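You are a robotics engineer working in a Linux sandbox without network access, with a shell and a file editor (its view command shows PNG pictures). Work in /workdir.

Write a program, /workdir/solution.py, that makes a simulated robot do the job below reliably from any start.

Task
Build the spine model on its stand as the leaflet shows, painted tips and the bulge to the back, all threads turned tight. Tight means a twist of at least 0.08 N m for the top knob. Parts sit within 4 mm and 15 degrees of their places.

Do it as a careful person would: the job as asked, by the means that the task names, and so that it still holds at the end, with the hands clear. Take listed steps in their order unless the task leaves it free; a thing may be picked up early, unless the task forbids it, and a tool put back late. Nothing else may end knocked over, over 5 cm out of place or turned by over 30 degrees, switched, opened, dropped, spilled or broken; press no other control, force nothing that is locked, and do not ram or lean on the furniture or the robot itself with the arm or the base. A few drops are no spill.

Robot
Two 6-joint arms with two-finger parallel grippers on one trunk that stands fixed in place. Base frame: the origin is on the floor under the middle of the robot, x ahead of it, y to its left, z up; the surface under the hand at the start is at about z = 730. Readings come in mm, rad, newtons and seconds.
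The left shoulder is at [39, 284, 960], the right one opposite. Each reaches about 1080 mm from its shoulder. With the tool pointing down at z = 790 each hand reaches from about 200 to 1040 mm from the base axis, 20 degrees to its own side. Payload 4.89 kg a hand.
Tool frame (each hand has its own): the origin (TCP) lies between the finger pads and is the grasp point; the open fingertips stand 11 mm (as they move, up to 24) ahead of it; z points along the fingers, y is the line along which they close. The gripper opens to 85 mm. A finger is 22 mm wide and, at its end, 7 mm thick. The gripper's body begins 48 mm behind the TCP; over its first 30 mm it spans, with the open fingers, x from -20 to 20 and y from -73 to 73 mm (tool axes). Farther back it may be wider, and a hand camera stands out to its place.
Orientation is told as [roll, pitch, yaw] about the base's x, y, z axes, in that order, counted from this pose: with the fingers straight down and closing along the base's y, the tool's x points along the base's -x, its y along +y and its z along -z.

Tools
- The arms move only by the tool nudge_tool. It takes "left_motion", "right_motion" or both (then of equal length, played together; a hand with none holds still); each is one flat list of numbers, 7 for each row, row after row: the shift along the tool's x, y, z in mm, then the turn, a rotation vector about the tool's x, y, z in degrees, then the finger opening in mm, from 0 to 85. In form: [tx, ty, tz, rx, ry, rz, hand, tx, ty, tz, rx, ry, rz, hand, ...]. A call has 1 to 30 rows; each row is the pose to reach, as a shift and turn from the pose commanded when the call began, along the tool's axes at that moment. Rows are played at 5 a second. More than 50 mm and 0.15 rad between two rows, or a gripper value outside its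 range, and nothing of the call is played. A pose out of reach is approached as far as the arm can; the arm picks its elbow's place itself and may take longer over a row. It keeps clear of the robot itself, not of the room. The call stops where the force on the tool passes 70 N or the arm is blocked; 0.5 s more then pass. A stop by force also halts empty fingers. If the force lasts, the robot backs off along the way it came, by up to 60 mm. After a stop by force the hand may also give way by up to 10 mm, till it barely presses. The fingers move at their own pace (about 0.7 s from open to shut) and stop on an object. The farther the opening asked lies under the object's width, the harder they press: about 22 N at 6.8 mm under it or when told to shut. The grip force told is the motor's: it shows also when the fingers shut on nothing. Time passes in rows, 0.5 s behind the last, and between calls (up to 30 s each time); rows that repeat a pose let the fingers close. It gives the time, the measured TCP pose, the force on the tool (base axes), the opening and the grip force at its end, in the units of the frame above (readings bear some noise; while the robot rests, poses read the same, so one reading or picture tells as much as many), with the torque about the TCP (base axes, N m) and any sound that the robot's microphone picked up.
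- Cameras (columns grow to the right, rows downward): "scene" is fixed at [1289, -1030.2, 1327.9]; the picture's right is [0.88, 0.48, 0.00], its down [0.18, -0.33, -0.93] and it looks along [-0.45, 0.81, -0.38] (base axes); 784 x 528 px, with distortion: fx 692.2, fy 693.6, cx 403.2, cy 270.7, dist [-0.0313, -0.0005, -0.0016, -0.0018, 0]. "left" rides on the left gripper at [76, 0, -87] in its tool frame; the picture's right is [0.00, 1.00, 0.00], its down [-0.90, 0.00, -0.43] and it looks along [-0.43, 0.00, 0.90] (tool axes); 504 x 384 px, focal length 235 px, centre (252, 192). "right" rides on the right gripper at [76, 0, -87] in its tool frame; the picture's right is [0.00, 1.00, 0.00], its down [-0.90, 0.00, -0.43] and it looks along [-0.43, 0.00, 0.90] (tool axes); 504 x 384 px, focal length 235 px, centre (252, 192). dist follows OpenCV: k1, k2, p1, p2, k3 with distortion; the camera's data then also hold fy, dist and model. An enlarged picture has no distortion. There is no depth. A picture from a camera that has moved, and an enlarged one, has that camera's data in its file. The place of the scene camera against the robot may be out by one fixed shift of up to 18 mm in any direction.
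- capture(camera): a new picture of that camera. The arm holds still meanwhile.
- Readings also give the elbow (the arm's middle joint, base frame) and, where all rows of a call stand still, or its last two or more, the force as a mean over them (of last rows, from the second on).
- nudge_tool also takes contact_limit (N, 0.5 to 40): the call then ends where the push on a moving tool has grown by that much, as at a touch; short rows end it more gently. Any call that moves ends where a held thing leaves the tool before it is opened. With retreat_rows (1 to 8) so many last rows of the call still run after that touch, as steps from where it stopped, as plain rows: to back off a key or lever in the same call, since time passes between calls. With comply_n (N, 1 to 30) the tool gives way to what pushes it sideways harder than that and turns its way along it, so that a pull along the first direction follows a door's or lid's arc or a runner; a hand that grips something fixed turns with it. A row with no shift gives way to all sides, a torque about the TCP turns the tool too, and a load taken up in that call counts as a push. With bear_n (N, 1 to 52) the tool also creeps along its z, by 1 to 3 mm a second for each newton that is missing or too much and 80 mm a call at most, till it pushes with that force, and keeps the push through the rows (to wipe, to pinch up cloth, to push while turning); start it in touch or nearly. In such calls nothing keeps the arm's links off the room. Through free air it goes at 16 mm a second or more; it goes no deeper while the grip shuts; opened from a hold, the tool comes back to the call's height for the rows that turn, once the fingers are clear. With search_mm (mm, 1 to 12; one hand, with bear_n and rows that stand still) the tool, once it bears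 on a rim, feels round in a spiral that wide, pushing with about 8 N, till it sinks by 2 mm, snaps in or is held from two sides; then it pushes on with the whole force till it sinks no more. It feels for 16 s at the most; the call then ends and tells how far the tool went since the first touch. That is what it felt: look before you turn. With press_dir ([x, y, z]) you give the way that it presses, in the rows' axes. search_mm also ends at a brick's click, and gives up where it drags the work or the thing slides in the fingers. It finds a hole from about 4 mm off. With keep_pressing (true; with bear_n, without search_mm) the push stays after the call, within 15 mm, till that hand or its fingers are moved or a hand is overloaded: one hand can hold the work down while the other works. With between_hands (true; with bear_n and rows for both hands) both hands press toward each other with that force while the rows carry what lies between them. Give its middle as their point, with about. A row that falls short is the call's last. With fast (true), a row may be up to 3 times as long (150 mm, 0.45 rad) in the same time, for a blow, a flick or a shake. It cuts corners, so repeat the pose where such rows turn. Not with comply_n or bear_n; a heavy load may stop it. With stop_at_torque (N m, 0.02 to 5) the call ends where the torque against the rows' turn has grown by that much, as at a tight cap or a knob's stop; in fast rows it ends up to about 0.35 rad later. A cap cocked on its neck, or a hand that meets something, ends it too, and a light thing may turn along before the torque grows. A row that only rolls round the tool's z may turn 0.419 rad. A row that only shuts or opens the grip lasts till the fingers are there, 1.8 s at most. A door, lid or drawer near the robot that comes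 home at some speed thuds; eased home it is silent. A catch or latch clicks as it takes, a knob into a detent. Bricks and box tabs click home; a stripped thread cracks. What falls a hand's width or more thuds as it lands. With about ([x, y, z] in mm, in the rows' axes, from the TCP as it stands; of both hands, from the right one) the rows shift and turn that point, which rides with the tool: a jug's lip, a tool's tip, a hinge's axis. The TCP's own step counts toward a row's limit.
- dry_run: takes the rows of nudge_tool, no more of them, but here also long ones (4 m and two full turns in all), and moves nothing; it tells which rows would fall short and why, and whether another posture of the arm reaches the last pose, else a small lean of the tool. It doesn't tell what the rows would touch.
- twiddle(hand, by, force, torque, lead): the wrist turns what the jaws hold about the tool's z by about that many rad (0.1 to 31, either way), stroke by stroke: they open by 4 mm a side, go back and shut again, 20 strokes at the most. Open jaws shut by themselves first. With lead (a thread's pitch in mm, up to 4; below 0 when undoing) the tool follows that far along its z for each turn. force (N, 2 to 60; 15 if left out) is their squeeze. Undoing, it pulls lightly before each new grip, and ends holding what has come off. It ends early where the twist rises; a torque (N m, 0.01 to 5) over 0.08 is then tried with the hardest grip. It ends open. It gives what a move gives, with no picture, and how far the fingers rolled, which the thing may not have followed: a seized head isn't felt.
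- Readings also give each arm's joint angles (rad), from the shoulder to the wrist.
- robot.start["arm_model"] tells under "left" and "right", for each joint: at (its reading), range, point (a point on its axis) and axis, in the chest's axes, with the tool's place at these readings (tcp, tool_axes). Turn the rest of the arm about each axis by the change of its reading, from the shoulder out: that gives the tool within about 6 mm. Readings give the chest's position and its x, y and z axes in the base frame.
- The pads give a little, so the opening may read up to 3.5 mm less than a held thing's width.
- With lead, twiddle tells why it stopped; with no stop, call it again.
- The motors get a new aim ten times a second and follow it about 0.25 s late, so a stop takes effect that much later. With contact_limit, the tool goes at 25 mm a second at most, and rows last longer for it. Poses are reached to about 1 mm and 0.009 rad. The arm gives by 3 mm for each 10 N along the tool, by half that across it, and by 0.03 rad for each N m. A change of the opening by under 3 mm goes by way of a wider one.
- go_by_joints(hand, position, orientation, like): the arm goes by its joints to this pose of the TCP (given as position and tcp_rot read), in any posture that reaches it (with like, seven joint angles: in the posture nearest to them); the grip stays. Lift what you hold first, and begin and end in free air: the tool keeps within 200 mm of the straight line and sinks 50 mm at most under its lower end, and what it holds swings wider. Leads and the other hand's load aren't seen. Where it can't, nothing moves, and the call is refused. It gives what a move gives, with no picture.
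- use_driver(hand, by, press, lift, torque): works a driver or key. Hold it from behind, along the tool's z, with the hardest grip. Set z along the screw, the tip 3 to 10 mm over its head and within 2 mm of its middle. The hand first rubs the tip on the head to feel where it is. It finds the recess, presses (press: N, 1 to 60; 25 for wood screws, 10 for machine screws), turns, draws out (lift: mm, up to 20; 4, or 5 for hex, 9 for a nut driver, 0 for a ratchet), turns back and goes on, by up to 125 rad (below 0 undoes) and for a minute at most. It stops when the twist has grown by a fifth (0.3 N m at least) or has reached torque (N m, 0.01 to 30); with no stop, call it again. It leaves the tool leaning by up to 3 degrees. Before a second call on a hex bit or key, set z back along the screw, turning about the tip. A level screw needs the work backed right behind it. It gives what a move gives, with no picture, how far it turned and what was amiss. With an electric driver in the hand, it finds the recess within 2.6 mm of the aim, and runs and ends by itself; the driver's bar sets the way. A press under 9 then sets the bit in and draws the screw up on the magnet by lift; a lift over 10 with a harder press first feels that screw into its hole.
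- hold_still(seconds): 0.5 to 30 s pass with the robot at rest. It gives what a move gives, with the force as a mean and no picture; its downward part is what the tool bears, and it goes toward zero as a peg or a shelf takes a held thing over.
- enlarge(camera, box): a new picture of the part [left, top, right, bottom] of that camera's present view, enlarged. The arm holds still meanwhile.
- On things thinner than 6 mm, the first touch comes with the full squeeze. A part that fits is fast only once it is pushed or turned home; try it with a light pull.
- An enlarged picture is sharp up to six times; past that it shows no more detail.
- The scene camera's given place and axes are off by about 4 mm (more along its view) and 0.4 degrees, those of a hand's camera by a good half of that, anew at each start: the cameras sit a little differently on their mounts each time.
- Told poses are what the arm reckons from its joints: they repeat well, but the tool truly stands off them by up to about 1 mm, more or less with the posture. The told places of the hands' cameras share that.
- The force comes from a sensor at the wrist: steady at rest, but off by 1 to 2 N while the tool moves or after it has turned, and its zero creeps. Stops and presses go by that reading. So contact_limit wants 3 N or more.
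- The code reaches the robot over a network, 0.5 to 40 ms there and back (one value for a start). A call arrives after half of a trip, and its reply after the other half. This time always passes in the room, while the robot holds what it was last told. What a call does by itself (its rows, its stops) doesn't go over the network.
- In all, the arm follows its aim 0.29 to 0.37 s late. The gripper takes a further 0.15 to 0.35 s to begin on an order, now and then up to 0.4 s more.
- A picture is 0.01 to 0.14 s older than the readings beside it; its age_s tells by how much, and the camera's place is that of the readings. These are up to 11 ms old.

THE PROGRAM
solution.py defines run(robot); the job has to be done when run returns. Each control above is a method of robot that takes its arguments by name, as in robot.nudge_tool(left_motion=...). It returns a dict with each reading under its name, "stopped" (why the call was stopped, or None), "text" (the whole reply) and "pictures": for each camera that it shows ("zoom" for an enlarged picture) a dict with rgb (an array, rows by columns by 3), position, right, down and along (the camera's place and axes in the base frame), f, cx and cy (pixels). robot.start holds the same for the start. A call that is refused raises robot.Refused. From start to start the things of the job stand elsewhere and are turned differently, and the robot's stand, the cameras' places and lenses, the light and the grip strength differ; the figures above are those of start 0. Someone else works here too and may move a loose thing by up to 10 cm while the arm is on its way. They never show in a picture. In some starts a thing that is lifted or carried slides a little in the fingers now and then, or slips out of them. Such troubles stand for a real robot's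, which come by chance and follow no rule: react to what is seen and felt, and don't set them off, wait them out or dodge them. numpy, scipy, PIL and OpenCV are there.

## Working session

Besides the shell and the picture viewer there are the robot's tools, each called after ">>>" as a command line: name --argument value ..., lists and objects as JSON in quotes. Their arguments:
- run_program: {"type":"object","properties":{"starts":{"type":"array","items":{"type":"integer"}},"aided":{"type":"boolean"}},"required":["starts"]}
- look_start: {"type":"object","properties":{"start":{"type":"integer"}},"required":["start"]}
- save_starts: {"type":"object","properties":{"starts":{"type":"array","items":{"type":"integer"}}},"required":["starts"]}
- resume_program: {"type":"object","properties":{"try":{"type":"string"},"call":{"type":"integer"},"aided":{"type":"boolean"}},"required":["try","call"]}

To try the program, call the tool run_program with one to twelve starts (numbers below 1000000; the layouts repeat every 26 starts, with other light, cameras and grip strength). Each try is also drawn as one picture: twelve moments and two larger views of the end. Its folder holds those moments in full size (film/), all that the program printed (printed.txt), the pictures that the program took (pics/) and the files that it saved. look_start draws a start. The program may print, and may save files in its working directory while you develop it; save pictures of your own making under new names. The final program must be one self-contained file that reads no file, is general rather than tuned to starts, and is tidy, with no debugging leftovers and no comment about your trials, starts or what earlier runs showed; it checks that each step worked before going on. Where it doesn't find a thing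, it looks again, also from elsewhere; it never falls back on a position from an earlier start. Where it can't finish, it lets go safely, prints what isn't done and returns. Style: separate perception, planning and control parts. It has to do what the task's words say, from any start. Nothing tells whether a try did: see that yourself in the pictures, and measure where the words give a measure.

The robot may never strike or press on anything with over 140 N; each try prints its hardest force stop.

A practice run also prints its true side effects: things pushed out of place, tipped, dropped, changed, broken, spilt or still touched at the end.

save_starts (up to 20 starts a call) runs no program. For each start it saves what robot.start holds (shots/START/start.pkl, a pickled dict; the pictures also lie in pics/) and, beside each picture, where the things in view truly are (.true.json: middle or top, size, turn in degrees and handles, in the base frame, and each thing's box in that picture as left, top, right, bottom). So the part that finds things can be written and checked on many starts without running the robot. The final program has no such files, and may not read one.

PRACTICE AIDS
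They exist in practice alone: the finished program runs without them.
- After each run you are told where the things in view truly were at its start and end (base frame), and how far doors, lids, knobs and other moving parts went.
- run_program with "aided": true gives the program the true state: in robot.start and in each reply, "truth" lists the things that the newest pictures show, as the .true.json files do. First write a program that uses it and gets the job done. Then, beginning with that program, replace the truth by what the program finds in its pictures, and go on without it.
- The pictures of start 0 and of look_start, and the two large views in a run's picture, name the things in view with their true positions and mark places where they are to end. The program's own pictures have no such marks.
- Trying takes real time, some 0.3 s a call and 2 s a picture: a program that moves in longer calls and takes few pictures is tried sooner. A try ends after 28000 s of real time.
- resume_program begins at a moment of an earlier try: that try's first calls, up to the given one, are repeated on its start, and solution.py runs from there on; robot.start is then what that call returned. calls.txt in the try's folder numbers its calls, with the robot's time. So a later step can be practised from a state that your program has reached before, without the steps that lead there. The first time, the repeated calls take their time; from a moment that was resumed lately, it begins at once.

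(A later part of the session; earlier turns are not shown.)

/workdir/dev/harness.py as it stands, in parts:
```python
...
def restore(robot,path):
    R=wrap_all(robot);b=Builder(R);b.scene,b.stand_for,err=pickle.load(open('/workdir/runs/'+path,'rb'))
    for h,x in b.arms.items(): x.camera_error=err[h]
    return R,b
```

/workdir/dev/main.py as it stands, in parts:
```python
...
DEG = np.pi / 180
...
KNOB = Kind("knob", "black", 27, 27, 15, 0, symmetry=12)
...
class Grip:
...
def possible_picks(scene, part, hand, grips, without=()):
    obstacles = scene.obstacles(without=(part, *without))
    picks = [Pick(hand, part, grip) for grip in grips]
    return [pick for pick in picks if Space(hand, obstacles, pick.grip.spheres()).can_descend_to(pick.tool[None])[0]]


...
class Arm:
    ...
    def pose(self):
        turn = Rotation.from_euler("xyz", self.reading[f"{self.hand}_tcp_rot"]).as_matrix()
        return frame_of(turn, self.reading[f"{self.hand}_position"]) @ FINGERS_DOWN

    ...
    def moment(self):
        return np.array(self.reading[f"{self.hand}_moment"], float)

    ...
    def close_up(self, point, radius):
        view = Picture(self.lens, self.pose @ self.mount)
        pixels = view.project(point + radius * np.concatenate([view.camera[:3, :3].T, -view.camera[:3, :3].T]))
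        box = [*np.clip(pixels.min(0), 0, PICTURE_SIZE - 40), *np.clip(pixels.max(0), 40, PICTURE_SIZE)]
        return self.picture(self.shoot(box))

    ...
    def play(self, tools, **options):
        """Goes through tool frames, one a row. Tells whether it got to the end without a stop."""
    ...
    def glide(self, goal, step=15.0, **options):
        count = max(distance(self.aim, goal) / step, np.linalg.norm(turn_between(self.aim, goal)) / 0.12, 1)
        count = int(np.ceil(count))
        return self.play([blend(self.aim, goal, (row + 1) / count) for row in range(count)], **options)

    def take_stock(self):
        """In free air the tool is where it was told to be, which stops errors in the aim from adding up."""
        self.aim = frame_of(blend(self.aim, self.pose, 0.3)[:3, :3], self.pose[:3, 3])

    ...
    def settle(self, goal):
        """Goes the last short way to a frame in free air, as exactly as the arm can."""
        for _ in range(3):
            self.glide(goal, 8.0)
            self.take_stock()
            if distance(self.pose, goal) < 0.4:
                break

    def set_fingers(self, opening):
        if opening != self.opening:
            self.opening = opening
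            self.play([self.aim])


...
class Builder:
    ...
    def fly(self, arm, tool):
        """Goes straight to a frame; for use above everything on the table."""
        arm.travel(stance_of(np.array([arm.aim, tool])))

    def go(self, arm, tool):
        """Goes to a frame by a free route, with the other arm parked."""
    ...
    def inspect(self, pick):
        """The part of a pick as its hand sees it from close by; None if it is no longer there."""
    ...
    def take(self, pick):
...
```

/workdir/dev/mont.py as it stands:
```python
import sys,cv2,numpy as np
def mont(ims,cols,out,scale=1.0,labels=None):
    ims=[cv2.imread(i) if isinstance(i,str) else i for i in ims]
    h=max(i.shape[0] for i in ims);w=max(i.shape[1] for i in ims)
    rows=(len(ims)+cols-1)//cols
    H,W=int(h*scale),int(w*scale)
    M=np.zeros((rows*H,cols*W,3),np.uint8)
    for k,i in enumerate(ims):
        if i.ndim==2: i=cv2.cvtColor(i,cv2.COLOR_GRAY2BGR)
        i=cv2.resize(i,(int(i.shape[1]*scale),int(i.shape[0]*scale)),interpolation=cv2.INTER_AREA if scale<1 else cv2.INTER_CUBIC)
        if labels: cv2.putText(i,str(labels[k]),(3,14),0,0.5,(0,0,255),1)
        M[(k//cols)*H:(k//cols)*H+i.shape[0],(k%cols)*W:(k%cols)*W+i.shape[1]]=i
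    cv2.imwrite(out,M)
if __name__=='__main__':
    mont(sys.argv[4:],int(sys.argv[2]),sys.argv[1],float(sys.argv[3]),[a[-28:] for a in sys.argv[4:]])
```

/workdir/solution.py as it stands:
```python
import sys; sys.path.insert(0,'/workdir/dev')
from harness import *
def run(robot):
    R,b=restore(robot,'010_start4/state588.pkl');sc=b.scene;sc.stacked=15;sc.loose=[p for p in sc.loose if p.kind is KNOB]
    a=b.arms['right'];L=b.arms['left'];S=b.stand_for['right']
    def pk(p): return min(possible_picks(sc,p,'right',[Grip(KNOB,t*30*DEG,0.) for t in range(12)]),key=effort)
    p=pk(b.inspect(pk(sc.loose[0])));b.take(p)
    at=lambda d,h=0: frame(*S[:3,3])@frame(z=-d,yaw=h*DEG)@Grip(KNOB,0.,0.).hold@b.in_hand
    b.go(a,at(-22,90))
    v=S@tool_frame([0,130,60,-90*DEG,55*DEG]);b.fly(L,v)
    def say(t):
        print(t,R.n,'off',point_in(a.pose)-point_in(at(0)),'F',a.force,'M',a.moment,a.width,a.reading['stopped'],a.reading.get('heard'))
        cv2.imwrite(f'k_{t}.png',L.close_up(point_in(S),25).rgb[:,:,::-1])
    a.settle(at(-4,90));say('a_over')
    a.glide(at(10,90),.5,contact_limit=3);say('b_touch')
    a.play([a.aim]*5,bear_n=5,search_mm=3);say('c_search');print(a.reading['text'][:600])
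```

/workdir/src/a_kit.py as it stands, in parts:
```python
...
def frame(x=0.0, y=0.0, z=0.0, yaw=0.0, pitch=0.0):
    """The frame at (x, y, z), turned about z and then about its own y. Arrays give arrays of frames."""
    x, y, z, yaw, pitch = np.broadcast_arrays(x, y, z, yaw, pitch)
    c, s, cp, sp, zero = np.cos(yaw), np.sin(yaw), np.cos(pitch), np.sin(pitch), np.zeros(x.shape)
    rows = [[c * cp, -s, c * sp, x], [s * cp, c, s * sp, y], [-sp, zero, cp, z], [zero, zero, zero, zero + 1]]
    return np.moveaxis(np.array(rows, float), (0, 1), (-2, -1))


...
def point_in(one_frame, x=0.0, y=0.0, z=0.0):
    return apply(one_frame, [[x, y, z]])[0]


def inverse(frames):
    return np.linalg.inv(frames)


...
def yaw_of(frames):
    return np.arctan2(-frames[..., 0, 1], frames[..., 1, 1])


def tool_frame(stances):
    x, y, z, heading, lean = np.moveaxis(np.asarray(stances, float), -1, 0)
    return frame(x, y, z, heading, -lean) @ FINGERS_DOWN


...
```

```bash
cd /workdir/runs/011_start4; python3 ../../dev/mont.py ../../view/a.png 3 0.6 k_*.png; tail -14 log.txt | cut -c1-170; tail -4 calls.txt
```

```text
       13 nudge r 1 {} [915.6, -180.8, 756.5] [0.0, 0.0, -0.1] [-0.01, -0.01, 0.01] 26.8  
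       14 enlarge r
       15 nudge r 4 {} [915.5, -180.7, 811.2] [-0.2, 0.0, -0.6] [0.0, -0.04, -0.01] 26.8  
       16 nudge r 14 {} [701.9, -18.8, 1069.0] [1.2, -1.3, -3.0] [0.27, 0.18, 0.1] 26.8  
       17 nudge r 4 {} [752.4, 21.8, 1121.8] [0.8, -1.1, -2.3] [0.22, 0.14, 0.07] 26.8  
       18 nudge l 12 {} [659.3, 113.9, 1134.1] [2.2, 1.4, 0.8] [-0.15, 0.17, -0.26] 52.5  
       19 nudge r 3 {} [751.6, 22.3, 1105.1] [1.1, -0.7, -2.3] [0.18, 0.14, 0.1] 26.8  
       20 nudge r 1 {} [752.3, 22.6, 1104.0] [1.1, -0.9, -2.5] [0.22, 0.13, 0.1] 26.8  
       21 nudge r 1 {} [752.3, 22.5, 1104.0] [0.9, -0.9, -2.8] [0.23, 0.11, 0.1] 26.8  
       22 enlarge l
       23 nudge r 28 {'contact_limit': 3} [751.4, 22.4, 1099.8] [0.3, 1.0, 0.7] [0.03, 0.07, -0.01] 26.8 stopped in row 15 (right hand): the force on the tool changed by 
       24 enlarge l
       25 nudge r 5 {'bear_n': 5, 'search_mm': 3} [751.0, 23.5, 1094.0] [-0.3, -0.3, 0.8] [0.06, 0.08, 0.03] 26.5 stopped in row 5 (right hand): it sank and bears again, 
       26 enlarge l
636 1067.4 s nudge_tool
637 1067.4 s enlarge
638 1070.4 s nudge_tool
639 1070.5 s enlarge
```

View /workdir/view/a.png

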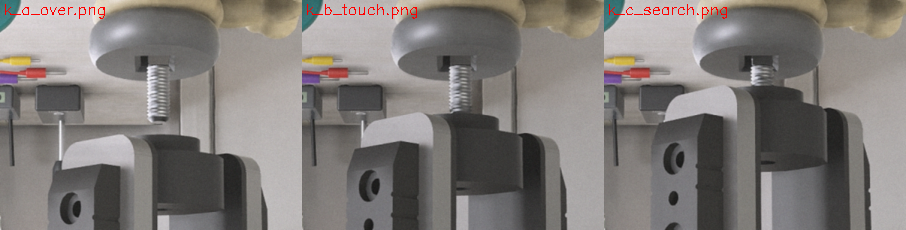

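```bash
cd /workdir && python3 - <<'E'
s=open('solution.py').read()
s=s.replace(";print(a.reading['text'][:600])","")
s+='''    for i in range(8):
        a.reading=R.twiddle(hand='right',by=12.5,lead=.8,torque=.16,force=15);say(f'd{i}')
        print([l for l in a.reading['text'].split('\\n') if not l.startswith(('left_','right_','chest','t:'))],[k for k in a.reading if not k.startswith(('left_','right_','chest'))] if i==0 else '')
        if a.reading['stopped']: break
'''
open('solution.py','w').write(s)
E
```

```text
(no output)
```

>>> resume_program --try "010_start4" --call 613

```text
start 4: the program ran to its end; ended at 1231 s after 33 calls; force stops 0; side effects: none; picture: runs/012_start4/film.png
truly, at the start (base frame, mm): large disc middle [746.0, -149.0, 735.0], turned -88.0 degrees; red marked vertebra middle [596.0, 111.0, 745.0], turned -133.0 degrees; bulging disc middle [952.0, -138.0, 735.0], turned 146.0 degrees; orange marked vertebra middle [472.0, 160.0, 745.0], turned -40.0 degrees; large disc middle [721.0, -233.0, 735.0], turned 165.0 degrees; yellow marked vertebra middle [601.0, -71.0, 744.0], turned -31.0 degrees; large disc middle [843.0, -74.0, 735.0], turned 174.0 degrees; green marked vertebra middle [715.0, 415.0, 744.0], turned -34.0 degrees; large disc middle [905.0, -45.0, 735.0], turned -64.0 degrees; teal marked vertebra middle [678.0, 183.0, 743.0], turned -128.0 degrees; small disc middle [824.0, -163.0, 734.0], turned 107.0 degrees; blue marked vertebra middle [493.0, 8.0, 742.0], turned -34.0 degrees; small disc middle [960.0, -1.0, 734.0], turned 100.0 degrees; purple marked vertebra middle [753.0, 262.0, 741.0], turned 56.0 degrees; small disc middle [917.0, 52.0, 734.0], turned -13.0 degrees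; top knob middle [914.0, -181.0, 737.0], turned -4.0 degrees
truly, at the end (base frame, mm): large disc middle [741.0, 13.0, 928.0], turned -45.0 degrees; red marked vertebra middle [760.0, 30.0, 844.0], turned -45.0 degrees; bulging disc middle [745.0, 15.0, 855.0], turned -45.0 degrees; orange marked vertebra middle [757.0, 27.0, 877.0], turned -45.0 degrees; large disc middle [740.0, 11.0, 891.0], turned 135.0 degrees; yellow marked vertebra middle [756.0, 27.0, 911.0], turned -45.0 degrees; large disc middle [745.0, 15.0, 964.0], turned 136.0 degrees; green marked vertebra middle [758.0, 30.0, 945.0], turned -44.0 degrees; large disc middle [748.0, 19.0, 819.0], turned -44.0 degrees; teal marked vertebra middle [762.0, 35.0, 977.0], turned -45.0 degrees; small disc middle [748.0, 19.0, 997.0], turned 136.0 degrees; blue marked vertebra middle [764.0, 38.0, 1010.0], turned -44.0 degrees; small disc middle [751.0, 22.0, 1057.0], turned 135.0 degrees; purple marked vertebra middle [766.0, 39.0, 1041.0], turned -43.0 degrees; small disc middle [751.0, 22.0, 1028.0], turned -46.0 degrees; top knob middle [751.0, 22.0, 1070.0], turned 76.0 degrees
a_over 22 off [ 0.13 -0.9   4.86] F [ 1.6 -0.6 -2.8] M [0.19 0.25 0.1 ] 27.3 None None
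b_touch 24 off [-0.37 -0.3  -0.24] F [-0.3 -0.1  0.4] M [-0.02 -0.05  0.  ] 27.3 stopped in row 14 (right hand): the force on the tool changed by as much as was asked; the commanded pose now lies on the row's line, as far along as the tool got None
c_search 26 off [-0.77  1.7  -5.84] F [-1.5 -0.3  0.8] M [ 0.02 -0.12  0.03] 26.8 stopped in row 5 (right hand): it sank and bears again, or is held from two sides; the commanded pose is now the measured one None
d0 28 off [-0.87  0.4  -6.94] F [-2.8  2.1  5.2] M [-0.48 -0.43 -0.2 ] 40.0 None None
['fingers rolled: 12.497', 'strokes: 5'] ['stopped', 'text', 't', 'fingers rolled', 'strokes', 'pictures']
d1 30 off [-1.97  0.   -7.64] F [-2.7  2.2  5.1] M [-0.49 -0.4  -0.21] 39.3 None None
['fingers rolled: 12.497', 'strokes: 5'] 
d2 32 off [-1.17  0.   -8.54] F [-2.3  1.5  4. ] M [-0.39 -0.33 -0.18] 39.5 the twist at the wrist rose to the torque asked for None
['fingers rolled: 11.798', 'strokes: 6', 'stopped: the twist at the wrist rose to the torque asked for']
```

```bash
cd /workdir && cat > solution.py <<'E'
import sys; sys.path.insert(0,'/workdir/dev')
from harness import *
def run(robot):
    R,b=restore(robot,'010_start4/state588.pkl');sc=b.scene;sc.stacked=15;sc.loose=[p for p in sc.loose if p.kind is KNOB]
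    a=b.arms['right'];L=b.arms['left'];S=b.stand_for['right'];lean=20*DEG
    def pk(p): return min(possible_picks(sc,p,'right',[Grip(KNOB,t*30*DEG,lean) for t in range(12)]),key=effort)
    p=pk(b.inspect(pk(sc.loose[0])));b.take(p);ax=S[:3,3].copy()
    at=lambda d,h: frame(*ax)@frame(z=-d,yaw=h*DEG)@Grip(KNOB,0.,lean).hold
    b.go(a,at(-22,90))
    v=S@tool_frame([0,150,60,-90*DEG,55*DEG]);b.fly(L,v)
    def say(t,pic=False):
        print(t,'h',round(yaw_of(a.pose)/DEG,1),'off',(point_in(a.pose@inverse(Grip(KNOB,0.,lean).hold))-S[:3,3]).round(1),'F',a.force,'Mz',a.moment[2],a.width,(a.reading['stopped'] or '')[:60],a.reading.get('heard') or '')
        if pic: cv2.imwrite(f'k_{t}.png',L.close_up(point_in(S),25).rgb[:,:,::-1])
    a.settle(at(-4,90));say('a_over')
    a.glide(at(10,90),.5,contact_limit=3);say('b_touch')
    a.play([a.aim]*5,bear_n=5,search_mm=3,press_dir=list(map(float,-a.aim[2,:3])));say('c_search',1);a.aim=a.pose
    d=S[2,3]-(a.pose@inverse(Grip(KNOB,0.,lean).hold))[2,3]
    if d<3: return
    a.set_fingers(36);stops=0
    for i in range(24):
        a.play([at(d,h) for h in np.linspace(yaw_of(a.aim)/DEG,90,17)[1:]]);a.take_stock();a.settle(at(d,90))
        if i<2 or stops: say(' open')
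        a.set_fingers(19)
        if i<2 or stops: say(' shut')
        ok=a.play([at(d+(90-h)/360,h) for h in np.linspace(90,-30,21)[1:]],stop_at_torque=.14);say(f'turn{i}',not ok)
        d+=(90-yaw_of(a.aim)/DEG)/360
        if not ok:
            stops+=1;h=yaw_of(a.aim)/DEG
            for k in range(1,4): a.play([at(d,h-k*.5)]);say('  more')
        a.set_fingers(36)
        if not ok: say(' let')
        if stops==3: break
E
```

```text
(no output)
```

>>> resume_program --try "010_start4" --call 613

```text
start 4: the program ran to its end; ended at 1364 s after 171 calls; force stops 0; side effects: none; picture: runs/013_start4/film.png
truly, at the start (base frame, mm): large disc middle [746.0, -149.0, 735.0], turned -88.0 degrees; red marked vertebra middle [596.0, 111.0, 745.0], turned -133.0 degrees; bulging disc middle [952.0, -138.0, 735.0], turned 146.0 degrees; orange marked vertebra middle [472.0, 160.0, 745.0], turned -40.0 degrees; large disc middle [721.0, -233.0, 735.0], turned 165.0 degrees; yellow marked vertebra middle [601.0, -71.0, 744.0], turned -31.0 degrees; large disc middle [843.0, -74.0, 735.0], turned 174.0 degrees; green marked vertebra middle [715.0, 415.0, 744.0], turned -34.0 degrees; large disc middle [905.0, -45.0, 735.0], turned -64.0 degrees; teal marked vertebra middle [678.0, 183.0, 743.0], turned -128.0 degrees; small disc middle [824.0, -163.0, 734.0], turned 107.0 degrees; blue marked vertebra middle [493.0, 8.0, 742.0], turned -34.0 degrees; small disc middle [960.0, -1.0, 734.0], turned 100.0 degrees; purple marked vertebra middle [753.0, 262.0, 741.0], turned 56.0 degrees; small disc middle [917.0, 52.0, 734.0], turned -13.0 degrees; top knob middle [914.0, -181.0, 737.0], turned -4.0 degrees
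truly, at the end (base frame, mm): large disc middle [741.0, 14.0, 928.0], turned -46.0 degrees; red marked vertebra middle [760.0, 32.0, 844.0], turned -46.0 degrees; bulging disc middle [745.0, 17.0, 855.0], turned -46.0 degrees; orange marked vertebra middle [757.0, 29.0, 877.0], turned -46.0 degrees; large disc middle [741.0, 12.0, 891.0], turned 134.0 degrees; yellow marked vertebra middle [757.0, 28.0, 911.0], turned -46.0 degrees; large disc middle [745.0, 17.0, 964.0], turned 135.0 degrees; green marked vertebra middle [759.0, 31.0, 945.0], turned -45.0 degrees; large disc middle [748.0, 20.0, 819.0], turned -45.0 degrees; teal marked vertebra middle [763.0, 36.0, 977.0], turned -46.0 degrees; small disc middle [748.0, 21.0, 997.0], turned 135.0 degrees; blue marked vertebra middle [765.0, 39.0, 1010.0], turned -44.0 degrees; small disc middle [752.0, 24.0, 1057.0], turned 134.0 degrees; purple marked vertebra middle [767.0, 41.0, 1041.0], turned -44.0 degrees; small disc middle [751.0, 23.0, 1028.0], turned -46.0 degrees; top knob middle [751.0, 24.0, 1070.0], turned 78.0 degrees
] F [-6.5  1.5  4.5] Mz -0.19 27.6  
turn5 h -29.9 off [-1.4  0.7 -8. ] F [-6.3  1.9  5.1] Mz -0.16 27.6  
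turn6 h -29.5 off [-0.6  0.3 -8.1] F [-5.3  2.4  7.1] Mz -0.17 26.0  
turn7 h -29.8 off [-1.2  0.4 -7.8] F [-5.7  1.4  6.5] Mz -0.15 27.6  
turn8 h -29.6 off [-1.3  0.4 -8.2] F [-6.3  1.2  5.5] Mz -0.17 27.6  
turn9 h -30.0 off [-0.6  0.2 -9.5] F [-1.9  2.1  4.5] Mz -0.13 26.0  
turn10 h -29.8 off [-1.   0.6 -9.9] F [-6.1  2.   4.8] Mz -0.15 27.6  
turn11 h -30.0 off [-1.1  0.3 -9.6] F [-5.3  2.7  6.8] Mz -0.14 28.1  
turn12 h -30.0 off [ -1.2   0.8 -10.1] F [-6.7  2.   4.7] Mz -0.15 26.0  
turn13 h -29.8 off [ -0.9   0.5 -10.2] F [-5.2  1.9  7.3] Mz -0.16 27.6  
turn14 h -29.6 off [ -1.5   1.1 -11. ] F [-5.3  3.1  4.7] Mz -0.14 28.1  
turn15 h -29.7 off [ -1.1   0.7 -10.8] F [-4.8  2.8  6.9] Mz -0.15 26.0  
turn16 h -29.8 off [ -1.5   1.3 -10.5] F [-6.5  1.6  5.9] Mz -0.17 27.6  
turn17 h -30.1 off [  0.4   0.8 -11.7] F [-2.2  1.6  4.3] Mz -0.23 26.5  
turn18 h 85.0 off [ -0.8   0.7 -11.6] F [0.2 1.4 0.4] Mz -0.13 27.6 stopped in row 3 (right hand): the torque grew by the amount 
  more h 85.1 off [ -0.8   0.6 -11.6] F [-0.8  3.2  0.8] Mz -0.02 27.6  
  more h 84.8 off [ -0.8   0.7 -11.6] F [-0.2  3.5  1.1] Mz 0.14 27.6  
  more h 84.1 off [ -0.9   0.6 -11.6] F [0.3 0.5 0.8] Mz 0.15 27.6  
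 let h 84.1 off [ -0.5  -0.3 -11.9] F [0.5 0.4 0.3] Mz 0.03 35.9  
 open h 90.5 off [ -0.1  -0.3 -12. ] F [ 0.2  0.  -0.1] Mz 0.02 35.9  
 shut h 90.6 off [ -0.5  -0.3 -12.1] F [-1.4 -0.2  0. ] Mz 0.03 27.3  
turn19 h 86.0 off [ -0.7   0.5 -11.9] F [0.9 1.2 0.3] Mz -0.16 27.6 stopped in row 3 (right hand): the torque grew by the amount 
  more h 86.4 off [ -0.6   0.5 -11.9] F [-0.8  1.5  0.2] Mz -0.14 27.6  
  more h 86.3 off [ -0.6   0.5 -11.9] F [-1.2 -0.2  0.2] Mz 0.13 27.6  
  more h 86.0 off [ -0.7   0.5 -11.9] F [-0.5 -0.2  0.2] Mz 0.13 27.6  
 let h 85.5 off [ -0.6   0.4 -11.8] F [-0.1  0.4 -0.1] Mz 0.01 35.6  
 open h 90.2 off [ -0.2  -1.  -11.5] F [-0.3  0.   0. ] Mz 0.0 35.6  
 shut h 90.2 off [ -0.8  -1.1 -11.4] F [-2.5 -0.4  0.4] Mz 0.03 27.6  
turn20 h 84.6 off [ -0.7   0.  -11.7] F [-0.1  1.3  0.4] Mz -0.14 27.6 stopped in row 3 (right hand): the torque grew by the amount 
  more h 84.9 off [ -0.7   0.  -11.7] F [-1.3  3.1  0.2] Mz -0.01 27.6  
  more h 84.7 off [ -0.7   0.  -11.7] F [-1.1  2.8  0.5] Mz 0.19 27.6  
  more h 84.0 off [ -0.8   0.  -11.7] F [-1.6  3.1  0.4] Mz 0.15 27.6  
 let h 83.5 off [ -0.4  -0.4 -11.7] F [0.1 0.  0.8] Mz 0.0 35.9
```

```bash
cd /workdir && python3 - <<'E'
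s=open('solution.py').read()
s=s.replace("say(f'turn{i}',not ok)","i>15 and say(f'turn{i}')").replace("if i<2 or stops:","if stops:").replace("stops==3","stops==1").replace("for k in range(1,4):","for k in range(0):")
s+='''    a.settle(at(d,90));a.glide(at(d+.3,90),contact_limit=3);say('z');a.set_fingers(17);say('z')
    for ax_ in (0,1):
        for k in (1,2,3,4,2,0):
            a.play([frame(*S[:3,ax_]*k)@at(d,90)]*2);print('side',ax_,k,(S[:3,:3].T@(point_in(a.pose)-point_in(at(d,90)))).round(1),(S[:3,:3].T@a.force).round(1))
    for j in range(4):
        out=[]
        for k in range(1,11):
            a.play([at(d,90-(k-1+q/6)*3) for q in range(1,7)]);out.append(a.moment[2])
            if a.reading.get('heard'): print(a.reading['heard'])
        print(np.array(out),a.width);a.set_fingers(36);print('  bias',a.moment[2]);a.glide(at(d,90));a.set_fingers(17)
'''
open('solution.py','w').write(s)
E
```

```text
(no output)
```

>>> resume_program --try "010_start4" --call 613

```text
start 4: the program ran to its end; ended at 1452 s after 218 calls; force stops 0; side effects: sp knob is still touched; picture: runs/014_start4/film.png
truly, at the start (base frame, mm): large disc middle [746.0, -149.0, 735.0], turned -88.0 degrees; red marked vertebra middle [596.0, 111.0, 745.0], turned -133.0 degrees; bulging disc middle [952.0, -138.0, 735.0], turned 146.0 degrees; orange marked vertebra middle [472.0, 160.0, 745.0], turned -40.0 degrees; large disc middle [721.0, -233.0, 735.0], turned 165.0 degrees; yellow marked vertebra middle [601.0, -71.0, 744.0], turned -31.0 degrees; large disc middle [843.0, -74.0, 735.0], turned 174.0 degrees; green marked vertebra middle [715.0, 415.0, 744.0], turned -34.0 degrees; large disc middle [905.0, -45.0, 735.0], turned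 -64.0 degrees; teal marked vertebra middle [678.0, 183.0, 743.0], turned -128.0 degrees; small disc middle [824.0, -163.0, 734.0], turned 107.0 degrees; blue marked vertebra middle [493.0, 8.0, 742.0], turned -34.0 degrees; small disc middle [960.0, -1.0, 734.0], turned 100.0 degrees; purple marked vertebra middle [753.0, 262.0, 741.0], turned 56.0 degrees; small disc middle [917.0, 52.0, 734.0], turned -13.0 degrees; top knob middle [914.0, -181.0, 737.0], turned -4.0 degrees
truly, at the end (base frame, mm): large disc middle [742.0, 13.0, 928.0], turned -46.0 degrees; red marked vertebra middle [760.0, 31.0, 844.0], turned -45.0 degrees; bulging disc middle [745.0, 16.0, 855.0], turned -45.0 degrees; orange marked vertebra middle [757.0, 28.0, 877.0], turned -45.0 degrees; large disc middle [741.0, 11.0, 891.0], turned 135.0 degrees; yellow marked vertebra middle [757.0, 27.0, 911.0], turned -45.0 degrees; large disc middle [745.0, 16.0, 964.0], turned 135.0 degrees; green marked vertebra middle [759.0, 30.0, 945.0], turned -45.0 degrees; large disc middle [748.0, 19.0, 819.0], turned -45.0 degrees; teal marked vertebra middle [763.0, 35.0, 977.0], turned -45.0 degrees; small disc middle [748.0, 20.0, 997.0], turned 135.0 degrees; blue marked vertebra middle [765.0, 38.0, 1010.0], turned -45.0 degrees; small disc middle [753.0, 23.0, 1057.0], turned 135.0 degrees; purple marked vertebra middle [767.0, 40.0, 1041.0], turned -43.0 degrees; small disc middle [752.0, 22.0, 1028.0], turned -46.0 degrees; top knob middle [751.0, 23.0, 1070.0], turned 75.0 degrees
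a_over h 89.9 off [0.1 0.8 3.8] F [ 1.7 -1.1 -3.3] Mz 0.19 27.3  
b_touch h 89.9 off [ 0.4 -0.2  0.4] F [-0.3 -0.1  0.9] Mz -0.03 27.3 stopped in row 12 (right hand): the force on the tool change 
c_search h 90.0 off [-0.9  1.4 -5.5] F [-0.3  0.2  0.8] Mz -0.01 26.8 stopped in row 5 (right hand): it sank and bears again, or i 
turn16 h -29.8 off [ -1.3   1.  -11. ] F [-5.8  2.3  4.7] Mz -0.18 27.6  
turn17 h -29.7 off [ -0.1   0.2 -11.6] F [-2.3  1.3  7.3] Mz -0.11 27.3  
turn18 h 89.7 off [ -0.4   0.7 -12. ] F [0.7 0.7 0.3] Mz -0.1 27.3 stopped in row 2 (right hand): the torque grew by the amount 
 let h 89.9 off [ -0.4   0.7 -12. ] F [-0.2 -0.4  0.2] Mz -0.03 35.9  
z h 89.9 off [ -0.7   0.8 -12.4] F [0.  0.  0.1] Mz 0.01 35.9  
z h 90.0 off [ -0.6   0.8 -12.3] F [0.3 0.1 0.6] Mz 0.02 27.3  
side 0 1 [ 0.1  0.8 -0.8] [-3.3  1.1  0.8]
side 0 2 [ 0.5  0.8 -0.7] [-5.3  1.9  0.4]
side 0 3 [ 1.6  0.6 -0.6] [-5.4  0.1  0.6]
side 0 4 [ 2.3  0.6 -0.4] [-5.6 -0.5  0.9]
side 0 2 [ 0.6  0.7 -0.8] [-4.9 -0.1  0.1]
side 0 0 [ 0.1  0.7 -0.9] [-2.  -0.1  0.1]
side 1 1 [ 0.1  0.7 -0.9] [-1.  -2.7  0.1]
side 1 2 [ 0.2  1.4 -0.7] [-2.6 -3.7  0.4]
side 1 3 [-0.   2.  -0.7] [ 0.6 -3.6  0.4]
side 1 4 [-0.   2.7 -0.5] [ 0.3 -4.2 -0.1]
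side 1 2 [ 0.3  1.2 -0.6] [-0.9 -3.7  0. ]
side 1 0 [ 0.2  0.8 -0.7] [-0.4 -0.8 -2.6]
[0.5  0.45 0.45 0.39 0.35 0.29 0.23 0.18 0.09 0.01] 26.8
  bias -0.07
[0.52 0.46 0.42 0.39 0.34 0.27 0.22 0.17 0.08 0.02] 27.3
  bias -0.08
[0.51 0.47 0.45 0.4  0.35 0.29 0.25 0.17 0.12 0.03] 26.8
  bias -0.07
[0.49 0.48 0.45 0.37 0.34 0.3  0.22 0.18 0.1  0.04] 27.3
  bias -0.06
```

```bash
cd /workdir/runs/010_start4; awk '/^\[177/,/^\[238/' log.txt | cut -c1-135 | sed 's/^ *//; s/contact_limit/cl/' | grep -v enlarge
```

```text
[177 t=230] inspect right pink disc [ 955.6 -137.1  730. ] -126 0.50 turn 180 lean 15 -> [900.7 -30.9 730. ] -80
178 nudge l 4 {} [654.2, 47.2, 945.9] [0.2, 0.3, -0.3] [-0.01, -0.02, -0.03] 64.7  
179 nudge l 13 {} [449.1, 428.2, 1150.2] [1.8, 0.1, 0.6] [-0.09, 0.11, -0.15] 64.7  
180 nudge r 18 {} [961.6, -125.2, 850.9] [0.4, -2.9, 0.7] [0.32, 0.05, 0.1] 58.8  
181 nudge r 1 {} [961.6, -125.5, 850.9] [1.0, -2.8, 0.4] [0.34, 0.12, 0.12] 85.3  
182 nudge r 1 {} [962.1, -126.2, 851.9] [0.8, -2.7, 0.3] [0.34, 0.09, 0.12] 85.3  
183 nudge r 1 {} [962.1, -126.3, 851.0] [0.9, -2.7, 0.5] [0.34, 0.11, 0.12] 85.3  
=> pink disc [ 954.8 -133.9  730. ] -124 0.46
[184 t=244] take right pink disc [ 954.8 -133.9  730. ] -124 0.46 turn 180 lean 15 -> [900.7 -30.9 730. ] -80
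185 nudge r 1 {} [962.1, -126.3, 851.1] [0.9, -2.9, 0.4] [0.35, 0.1, 0.11] 59.3  
186 nudge r 3 {} [952.8, -135.1, 800.2] [1.6, -2.8, 1.1] [0.32, 0.2, 0.12] 59.3  
187 nudge r 2 {} [954.6, -135.4, 790.1] [0.6, -2.6, 0.9] [0.33, 0.05, 0.1] 59.3  
188 nudge r 1 {} [953.6, -136.0, 789.9] [0.8, -2.9, 1.1] [0.37, 0.1, 0.1] 59.3  
189 nudge r 1 {} [953.6, -135.9, 790.1] [0.9, -2.9, 0.5] [0.38, 0.1, 0.11] 59.3  
190 nudge r 12 {'cl': 5} [953.3, -135.4, 754.6] [0.2, 0.0, 0.7] [0.0, 0.04, 0.03] 59.3  
191 nudge r 1 {} [953.2, -135.4, 754.7] [0.1, 0.4, 0.4] [-0.05, 0.02, 0.01] 45.2  
193 nudge r 4 {} [953.8, -135.2, 810.0] [0.2, 0.2, -0.2] [-0.02, 0.02, 0.01] 45.2  
[193 t=256] set_down [900.7 -30.9 730. ] -80
194 nudge r 8 {} [900.6, -32.9, 799.9] [0.7, -1.2, -1.1] [0.23, 0.1, 0.06] 45.2  
195 nudge r 3 {} [901.3, -32.5, 779.8] [0.6, -0.4, -0.8] [0.11, 0.1, 0.07] 45.2  
196 nudge r 1 {} [901.3, -32.6, 780.0] [0.4, -0.7, -1.1] [0.15, 0.07, 0.07] 45.2  
197 nudge r 7 {'cl': 4} [901.3, -33.6, 759.2] [0.1, 0.1, -0.1] [-0.03, 0.0, 0.0] 45.2  
198 nudge r 8 {'cl': 3} [901.6, -33.7, 755.0] [-0.6, -0.3, 2.5] [0.07, -0.03, -0.02] 45.2  
199 nudge r 1 {} [901.4, -33.7, 753.9] [-0.3, 0.0, -0.2] [0.02, -0.01, -0.01] 58.8  
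200 nudge r 4 {} [901.1, -33.7, 800.9] [-0.3, -0.2, -1.0] [0.08, -0.02, -0.02] 58.8  
[200 t=268] measure_stand left
{'right': '[ 752.    22.  1073.8] 45', 'left': '[ 750.5   22.  1074.1] 45'}
[200 t=268] inspect left pink disc [900.7 -30.9 730. ] -80 0.00 turn 0 lean 40
201 nudge r 19 {} [450.0, -430.5, 1149.6] [-0.9, 0.4, 3.2] [-0.14, -0.13, -0.11] 58.8  
202 nudge l 19 {} [899.0, -23.8, 852.3] [3.1, 1.8, 2.3] [-0.23, 0.28, -0.3] 64.7  
203 nudge l 1 {} [900.0, -23.2, 852.4] [3.5, 1.6, 2.1] [-0.2, 0.32, -0.32] 85.3  
204 nudge l 1 {} [900.2, -23.8, 851.2] [3.3, 1.5, 2.5] [-0.15, 0.31, -0.31] 85.3  
205 nudge l 1 {} [899.1, -24.3, 851.5] [3.1, 2.0, 2.4] [-0.24, 0.28, -0.31] 85.3  
=> pink disc [900.2 -35.4 730. ] -80 0.52
[206 t=281] take left pink disc [900.2 -35.4 730. ] -80 0.52 turn 0 lean 40
207 nudge l 1 {} [899.1, -24.2, 851.5] [3.6, 2.1, 2.1] [-0.27, 0.32, -0.34] 59.3  
208 nudge l 3 {} [898.9, -29.0, 801.0] [3.4, 2.0, 2.9] [-0.09, 0.26, -0.37] 59.3  
209 nudge l 2 {} [899.1, -28.9, 789.1] [3.1, 1.2, 2.1] [-0.09, 0.23, -0.34] 59.3  
210 nudge l 1 {} [898.9, -29.0, 790.0] [3.7, 1.1, 2.4] [-0.05, 0.29, -0.42] 59.3  
211 nudge l 12 {'cl': 5} [898.8, -29.1, 755.4] [0.0, 0.0, 0.0] [0.01, 0.01, 0.02] 59.3  
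212 nudge l 1 {} [898.9, -28.9, 754.5] [-0.2, 0.5, 0.1] [-0.05, -0.02, 0.02] 45.2  
214 nudge l 4 {} [899.4, -29.1, 809.1] [-0.4, 0.4, -0.9] [-0.11, -0.05, 0.02] 45.2  
[214 t=292] thread
215 nudge l 6 {} [907.0, 28.4, 914.9] [-0.8, -0.3, -1.8] [-0.08, -0.11, 0.09] 45.2  
216 nudge l 14 {} [793.5, 80.1, 1141.9] [-2.7, -0.8, -2.5] [0.25, -0.38, 0.04] 45.2  
217 nudge l 6 {} [746.0, 17.9, 1119.9] [-3.1, -1.1, -2.7] [0.43, -0.36, -0.12] 45.2  
219 nudge l 2 {} [746.0, 16.8, 1107.2] [-3.5, -1.0, -2.7] [0.42, -0.41, -0.14] 45.2  
220 nudge l 1 {} [745.6, 18.0, 1106.4] [-3.2, -1.0, -2.7] [0.42, -0.39, -0.14] 45.2  
221 nudge l 1 {} [745.9, 17.0, 1106.0] [-3.6, -1.0, -2.6] [0.41, -0.42, -0.15] 45.2  
222 nudge l 27 {'cl': 4} [746.5, 17.4, 1097.0] [1.2, 0.6, 0.9] [-0.02, 0.06, 0.06] 45.2 stopped in row 14 (left hand)
223 nudge l 2 {} [747.6, 19.2, 1106.9] [0.3, -0.6, -1.1] [0.12, -0.04, 0.06] 45.2  
224 nudge l 27 {'cl': 4} [747.7, 19.2, 1080.4] [-0.2, 0.6, 1.1] [-0.15, 0.07, -0.04] 45.2  
225 nudge l 11 {'cl': 12} [748.2, 18.8, 1041.3] [-0.1, -0.3, 0.0] [0.04, 0.0, 0.0] 45.2  
depth 58.0 push [-0.2  0.5  1.1] shift [2.5 0.1 0. ] [0.04 0.   0.  ]
226 nudge l 11 {'cl': 12} [745.6, 16.0, 1001.2] [0.2, 0.2, -0.7] [0.0, -0.03, -0.04] 45.2  
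depth 98.0 push [0.4 0.6 0.5] shift [2.5 0.2 0. ] [ 0.   -0.03 -0.04]
227 nudge l 11 {'cl': 12} [740.6, 11.1, 961.9] [-0.9, 1.0, 0.8] [-0.06, 0.04, -0.01] 45.2  
depth 138.0 push [0.1 2.  1.9] shift [2.6 0.5 0. ] [-0.06  0.04 -0.01]
228 nudge l 11 {'cl': 12} [737.4, 8.4, 921.2] [0.1, -0.1, -0.4] [0.02, 0.0, 0.03] 45.2  
depth 178.0 push [0.2 0.5 0.7] shift [2.6 0.5 0. ] [0.02 0.   0.03]
229 nudge l 11 {'cl': 12} [736.9, 7.9, 880.2] [-0.1, -0.1, -0.2] [0.03, -0.02, 0.02] 45.2  
depth 218.0 push [0.2 0.6 0.9] shift [2.6 0.6 0. ] [ 0.03 -0.02  0.02]
230 nudge l 1 {'cl': 12} [736.8, 7.8, 879.0] [0.1, -0.2, -0.3] [0.01, -0.02, 0.03] 45.2  
depth 219.0 push [0.2 0.4 0.8] shift [2.6 0.7 0. ] [ 0.01 -0.02  0.03]
231 nudge l 18 {'cl': 4} [737.6, 8.0, 873.4] [0.3, 0.2, 1.1] [-0.03, 0.03, -0.02] 45.2 stopped in row 14 (left hand):
seat True 0.0 [0.  0.8 2.2]
232 nudge l 1 {} [737.6, 8.0, 873.4] [-0.3, 0.1, -0.4] [0.02, -0.04, -0.03] 58.8  
233 nudge l 5 {} [714.1, -15.2, 903.5] [0.2, -0.2, -0.3] [0.04, 0.0, 0.01] 58.8  
[233 t=337] measure_stand left
{'right': '[ 752.    22.  1073.8] 45', 'left': '[ 750.5   22.  1074.1] 45'}
[233 t=337] inspect left L4 (orange tip) [455.7 140.1 730. ] 48 0.59 turn 0 lean 40
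234 nudge l 5 {} [603.2, 75.4, 906.8] [0.5, 0.2, -0.5] [0.0, 0.0, -0.07] 58.8  
235 nudge l 6 {} [504.4, 190.3, 839.9] [1.2, 0.2, -0.7] [-0.03, 0.1, -0.15] 58.8  
236 nudge l 1 {} [504.6, 190.2, 839.9] [0.9, 0.7, -0.4] [-0.12, 0.05, -0.14] 85.3  
237 nudge l 1 {} [504.6, 190.2, 839.9] [0.8, 0.3, -0.5] [-0.06, 0.04, -0.14] 85.3  
=> L4 (orange tip) [456.8 142.3 730. ] 49 0.46
[238 t=343] take left L4 (orange tip) [456.8 142.3 730. ] 49 0.46 turn 0 lean 40
```

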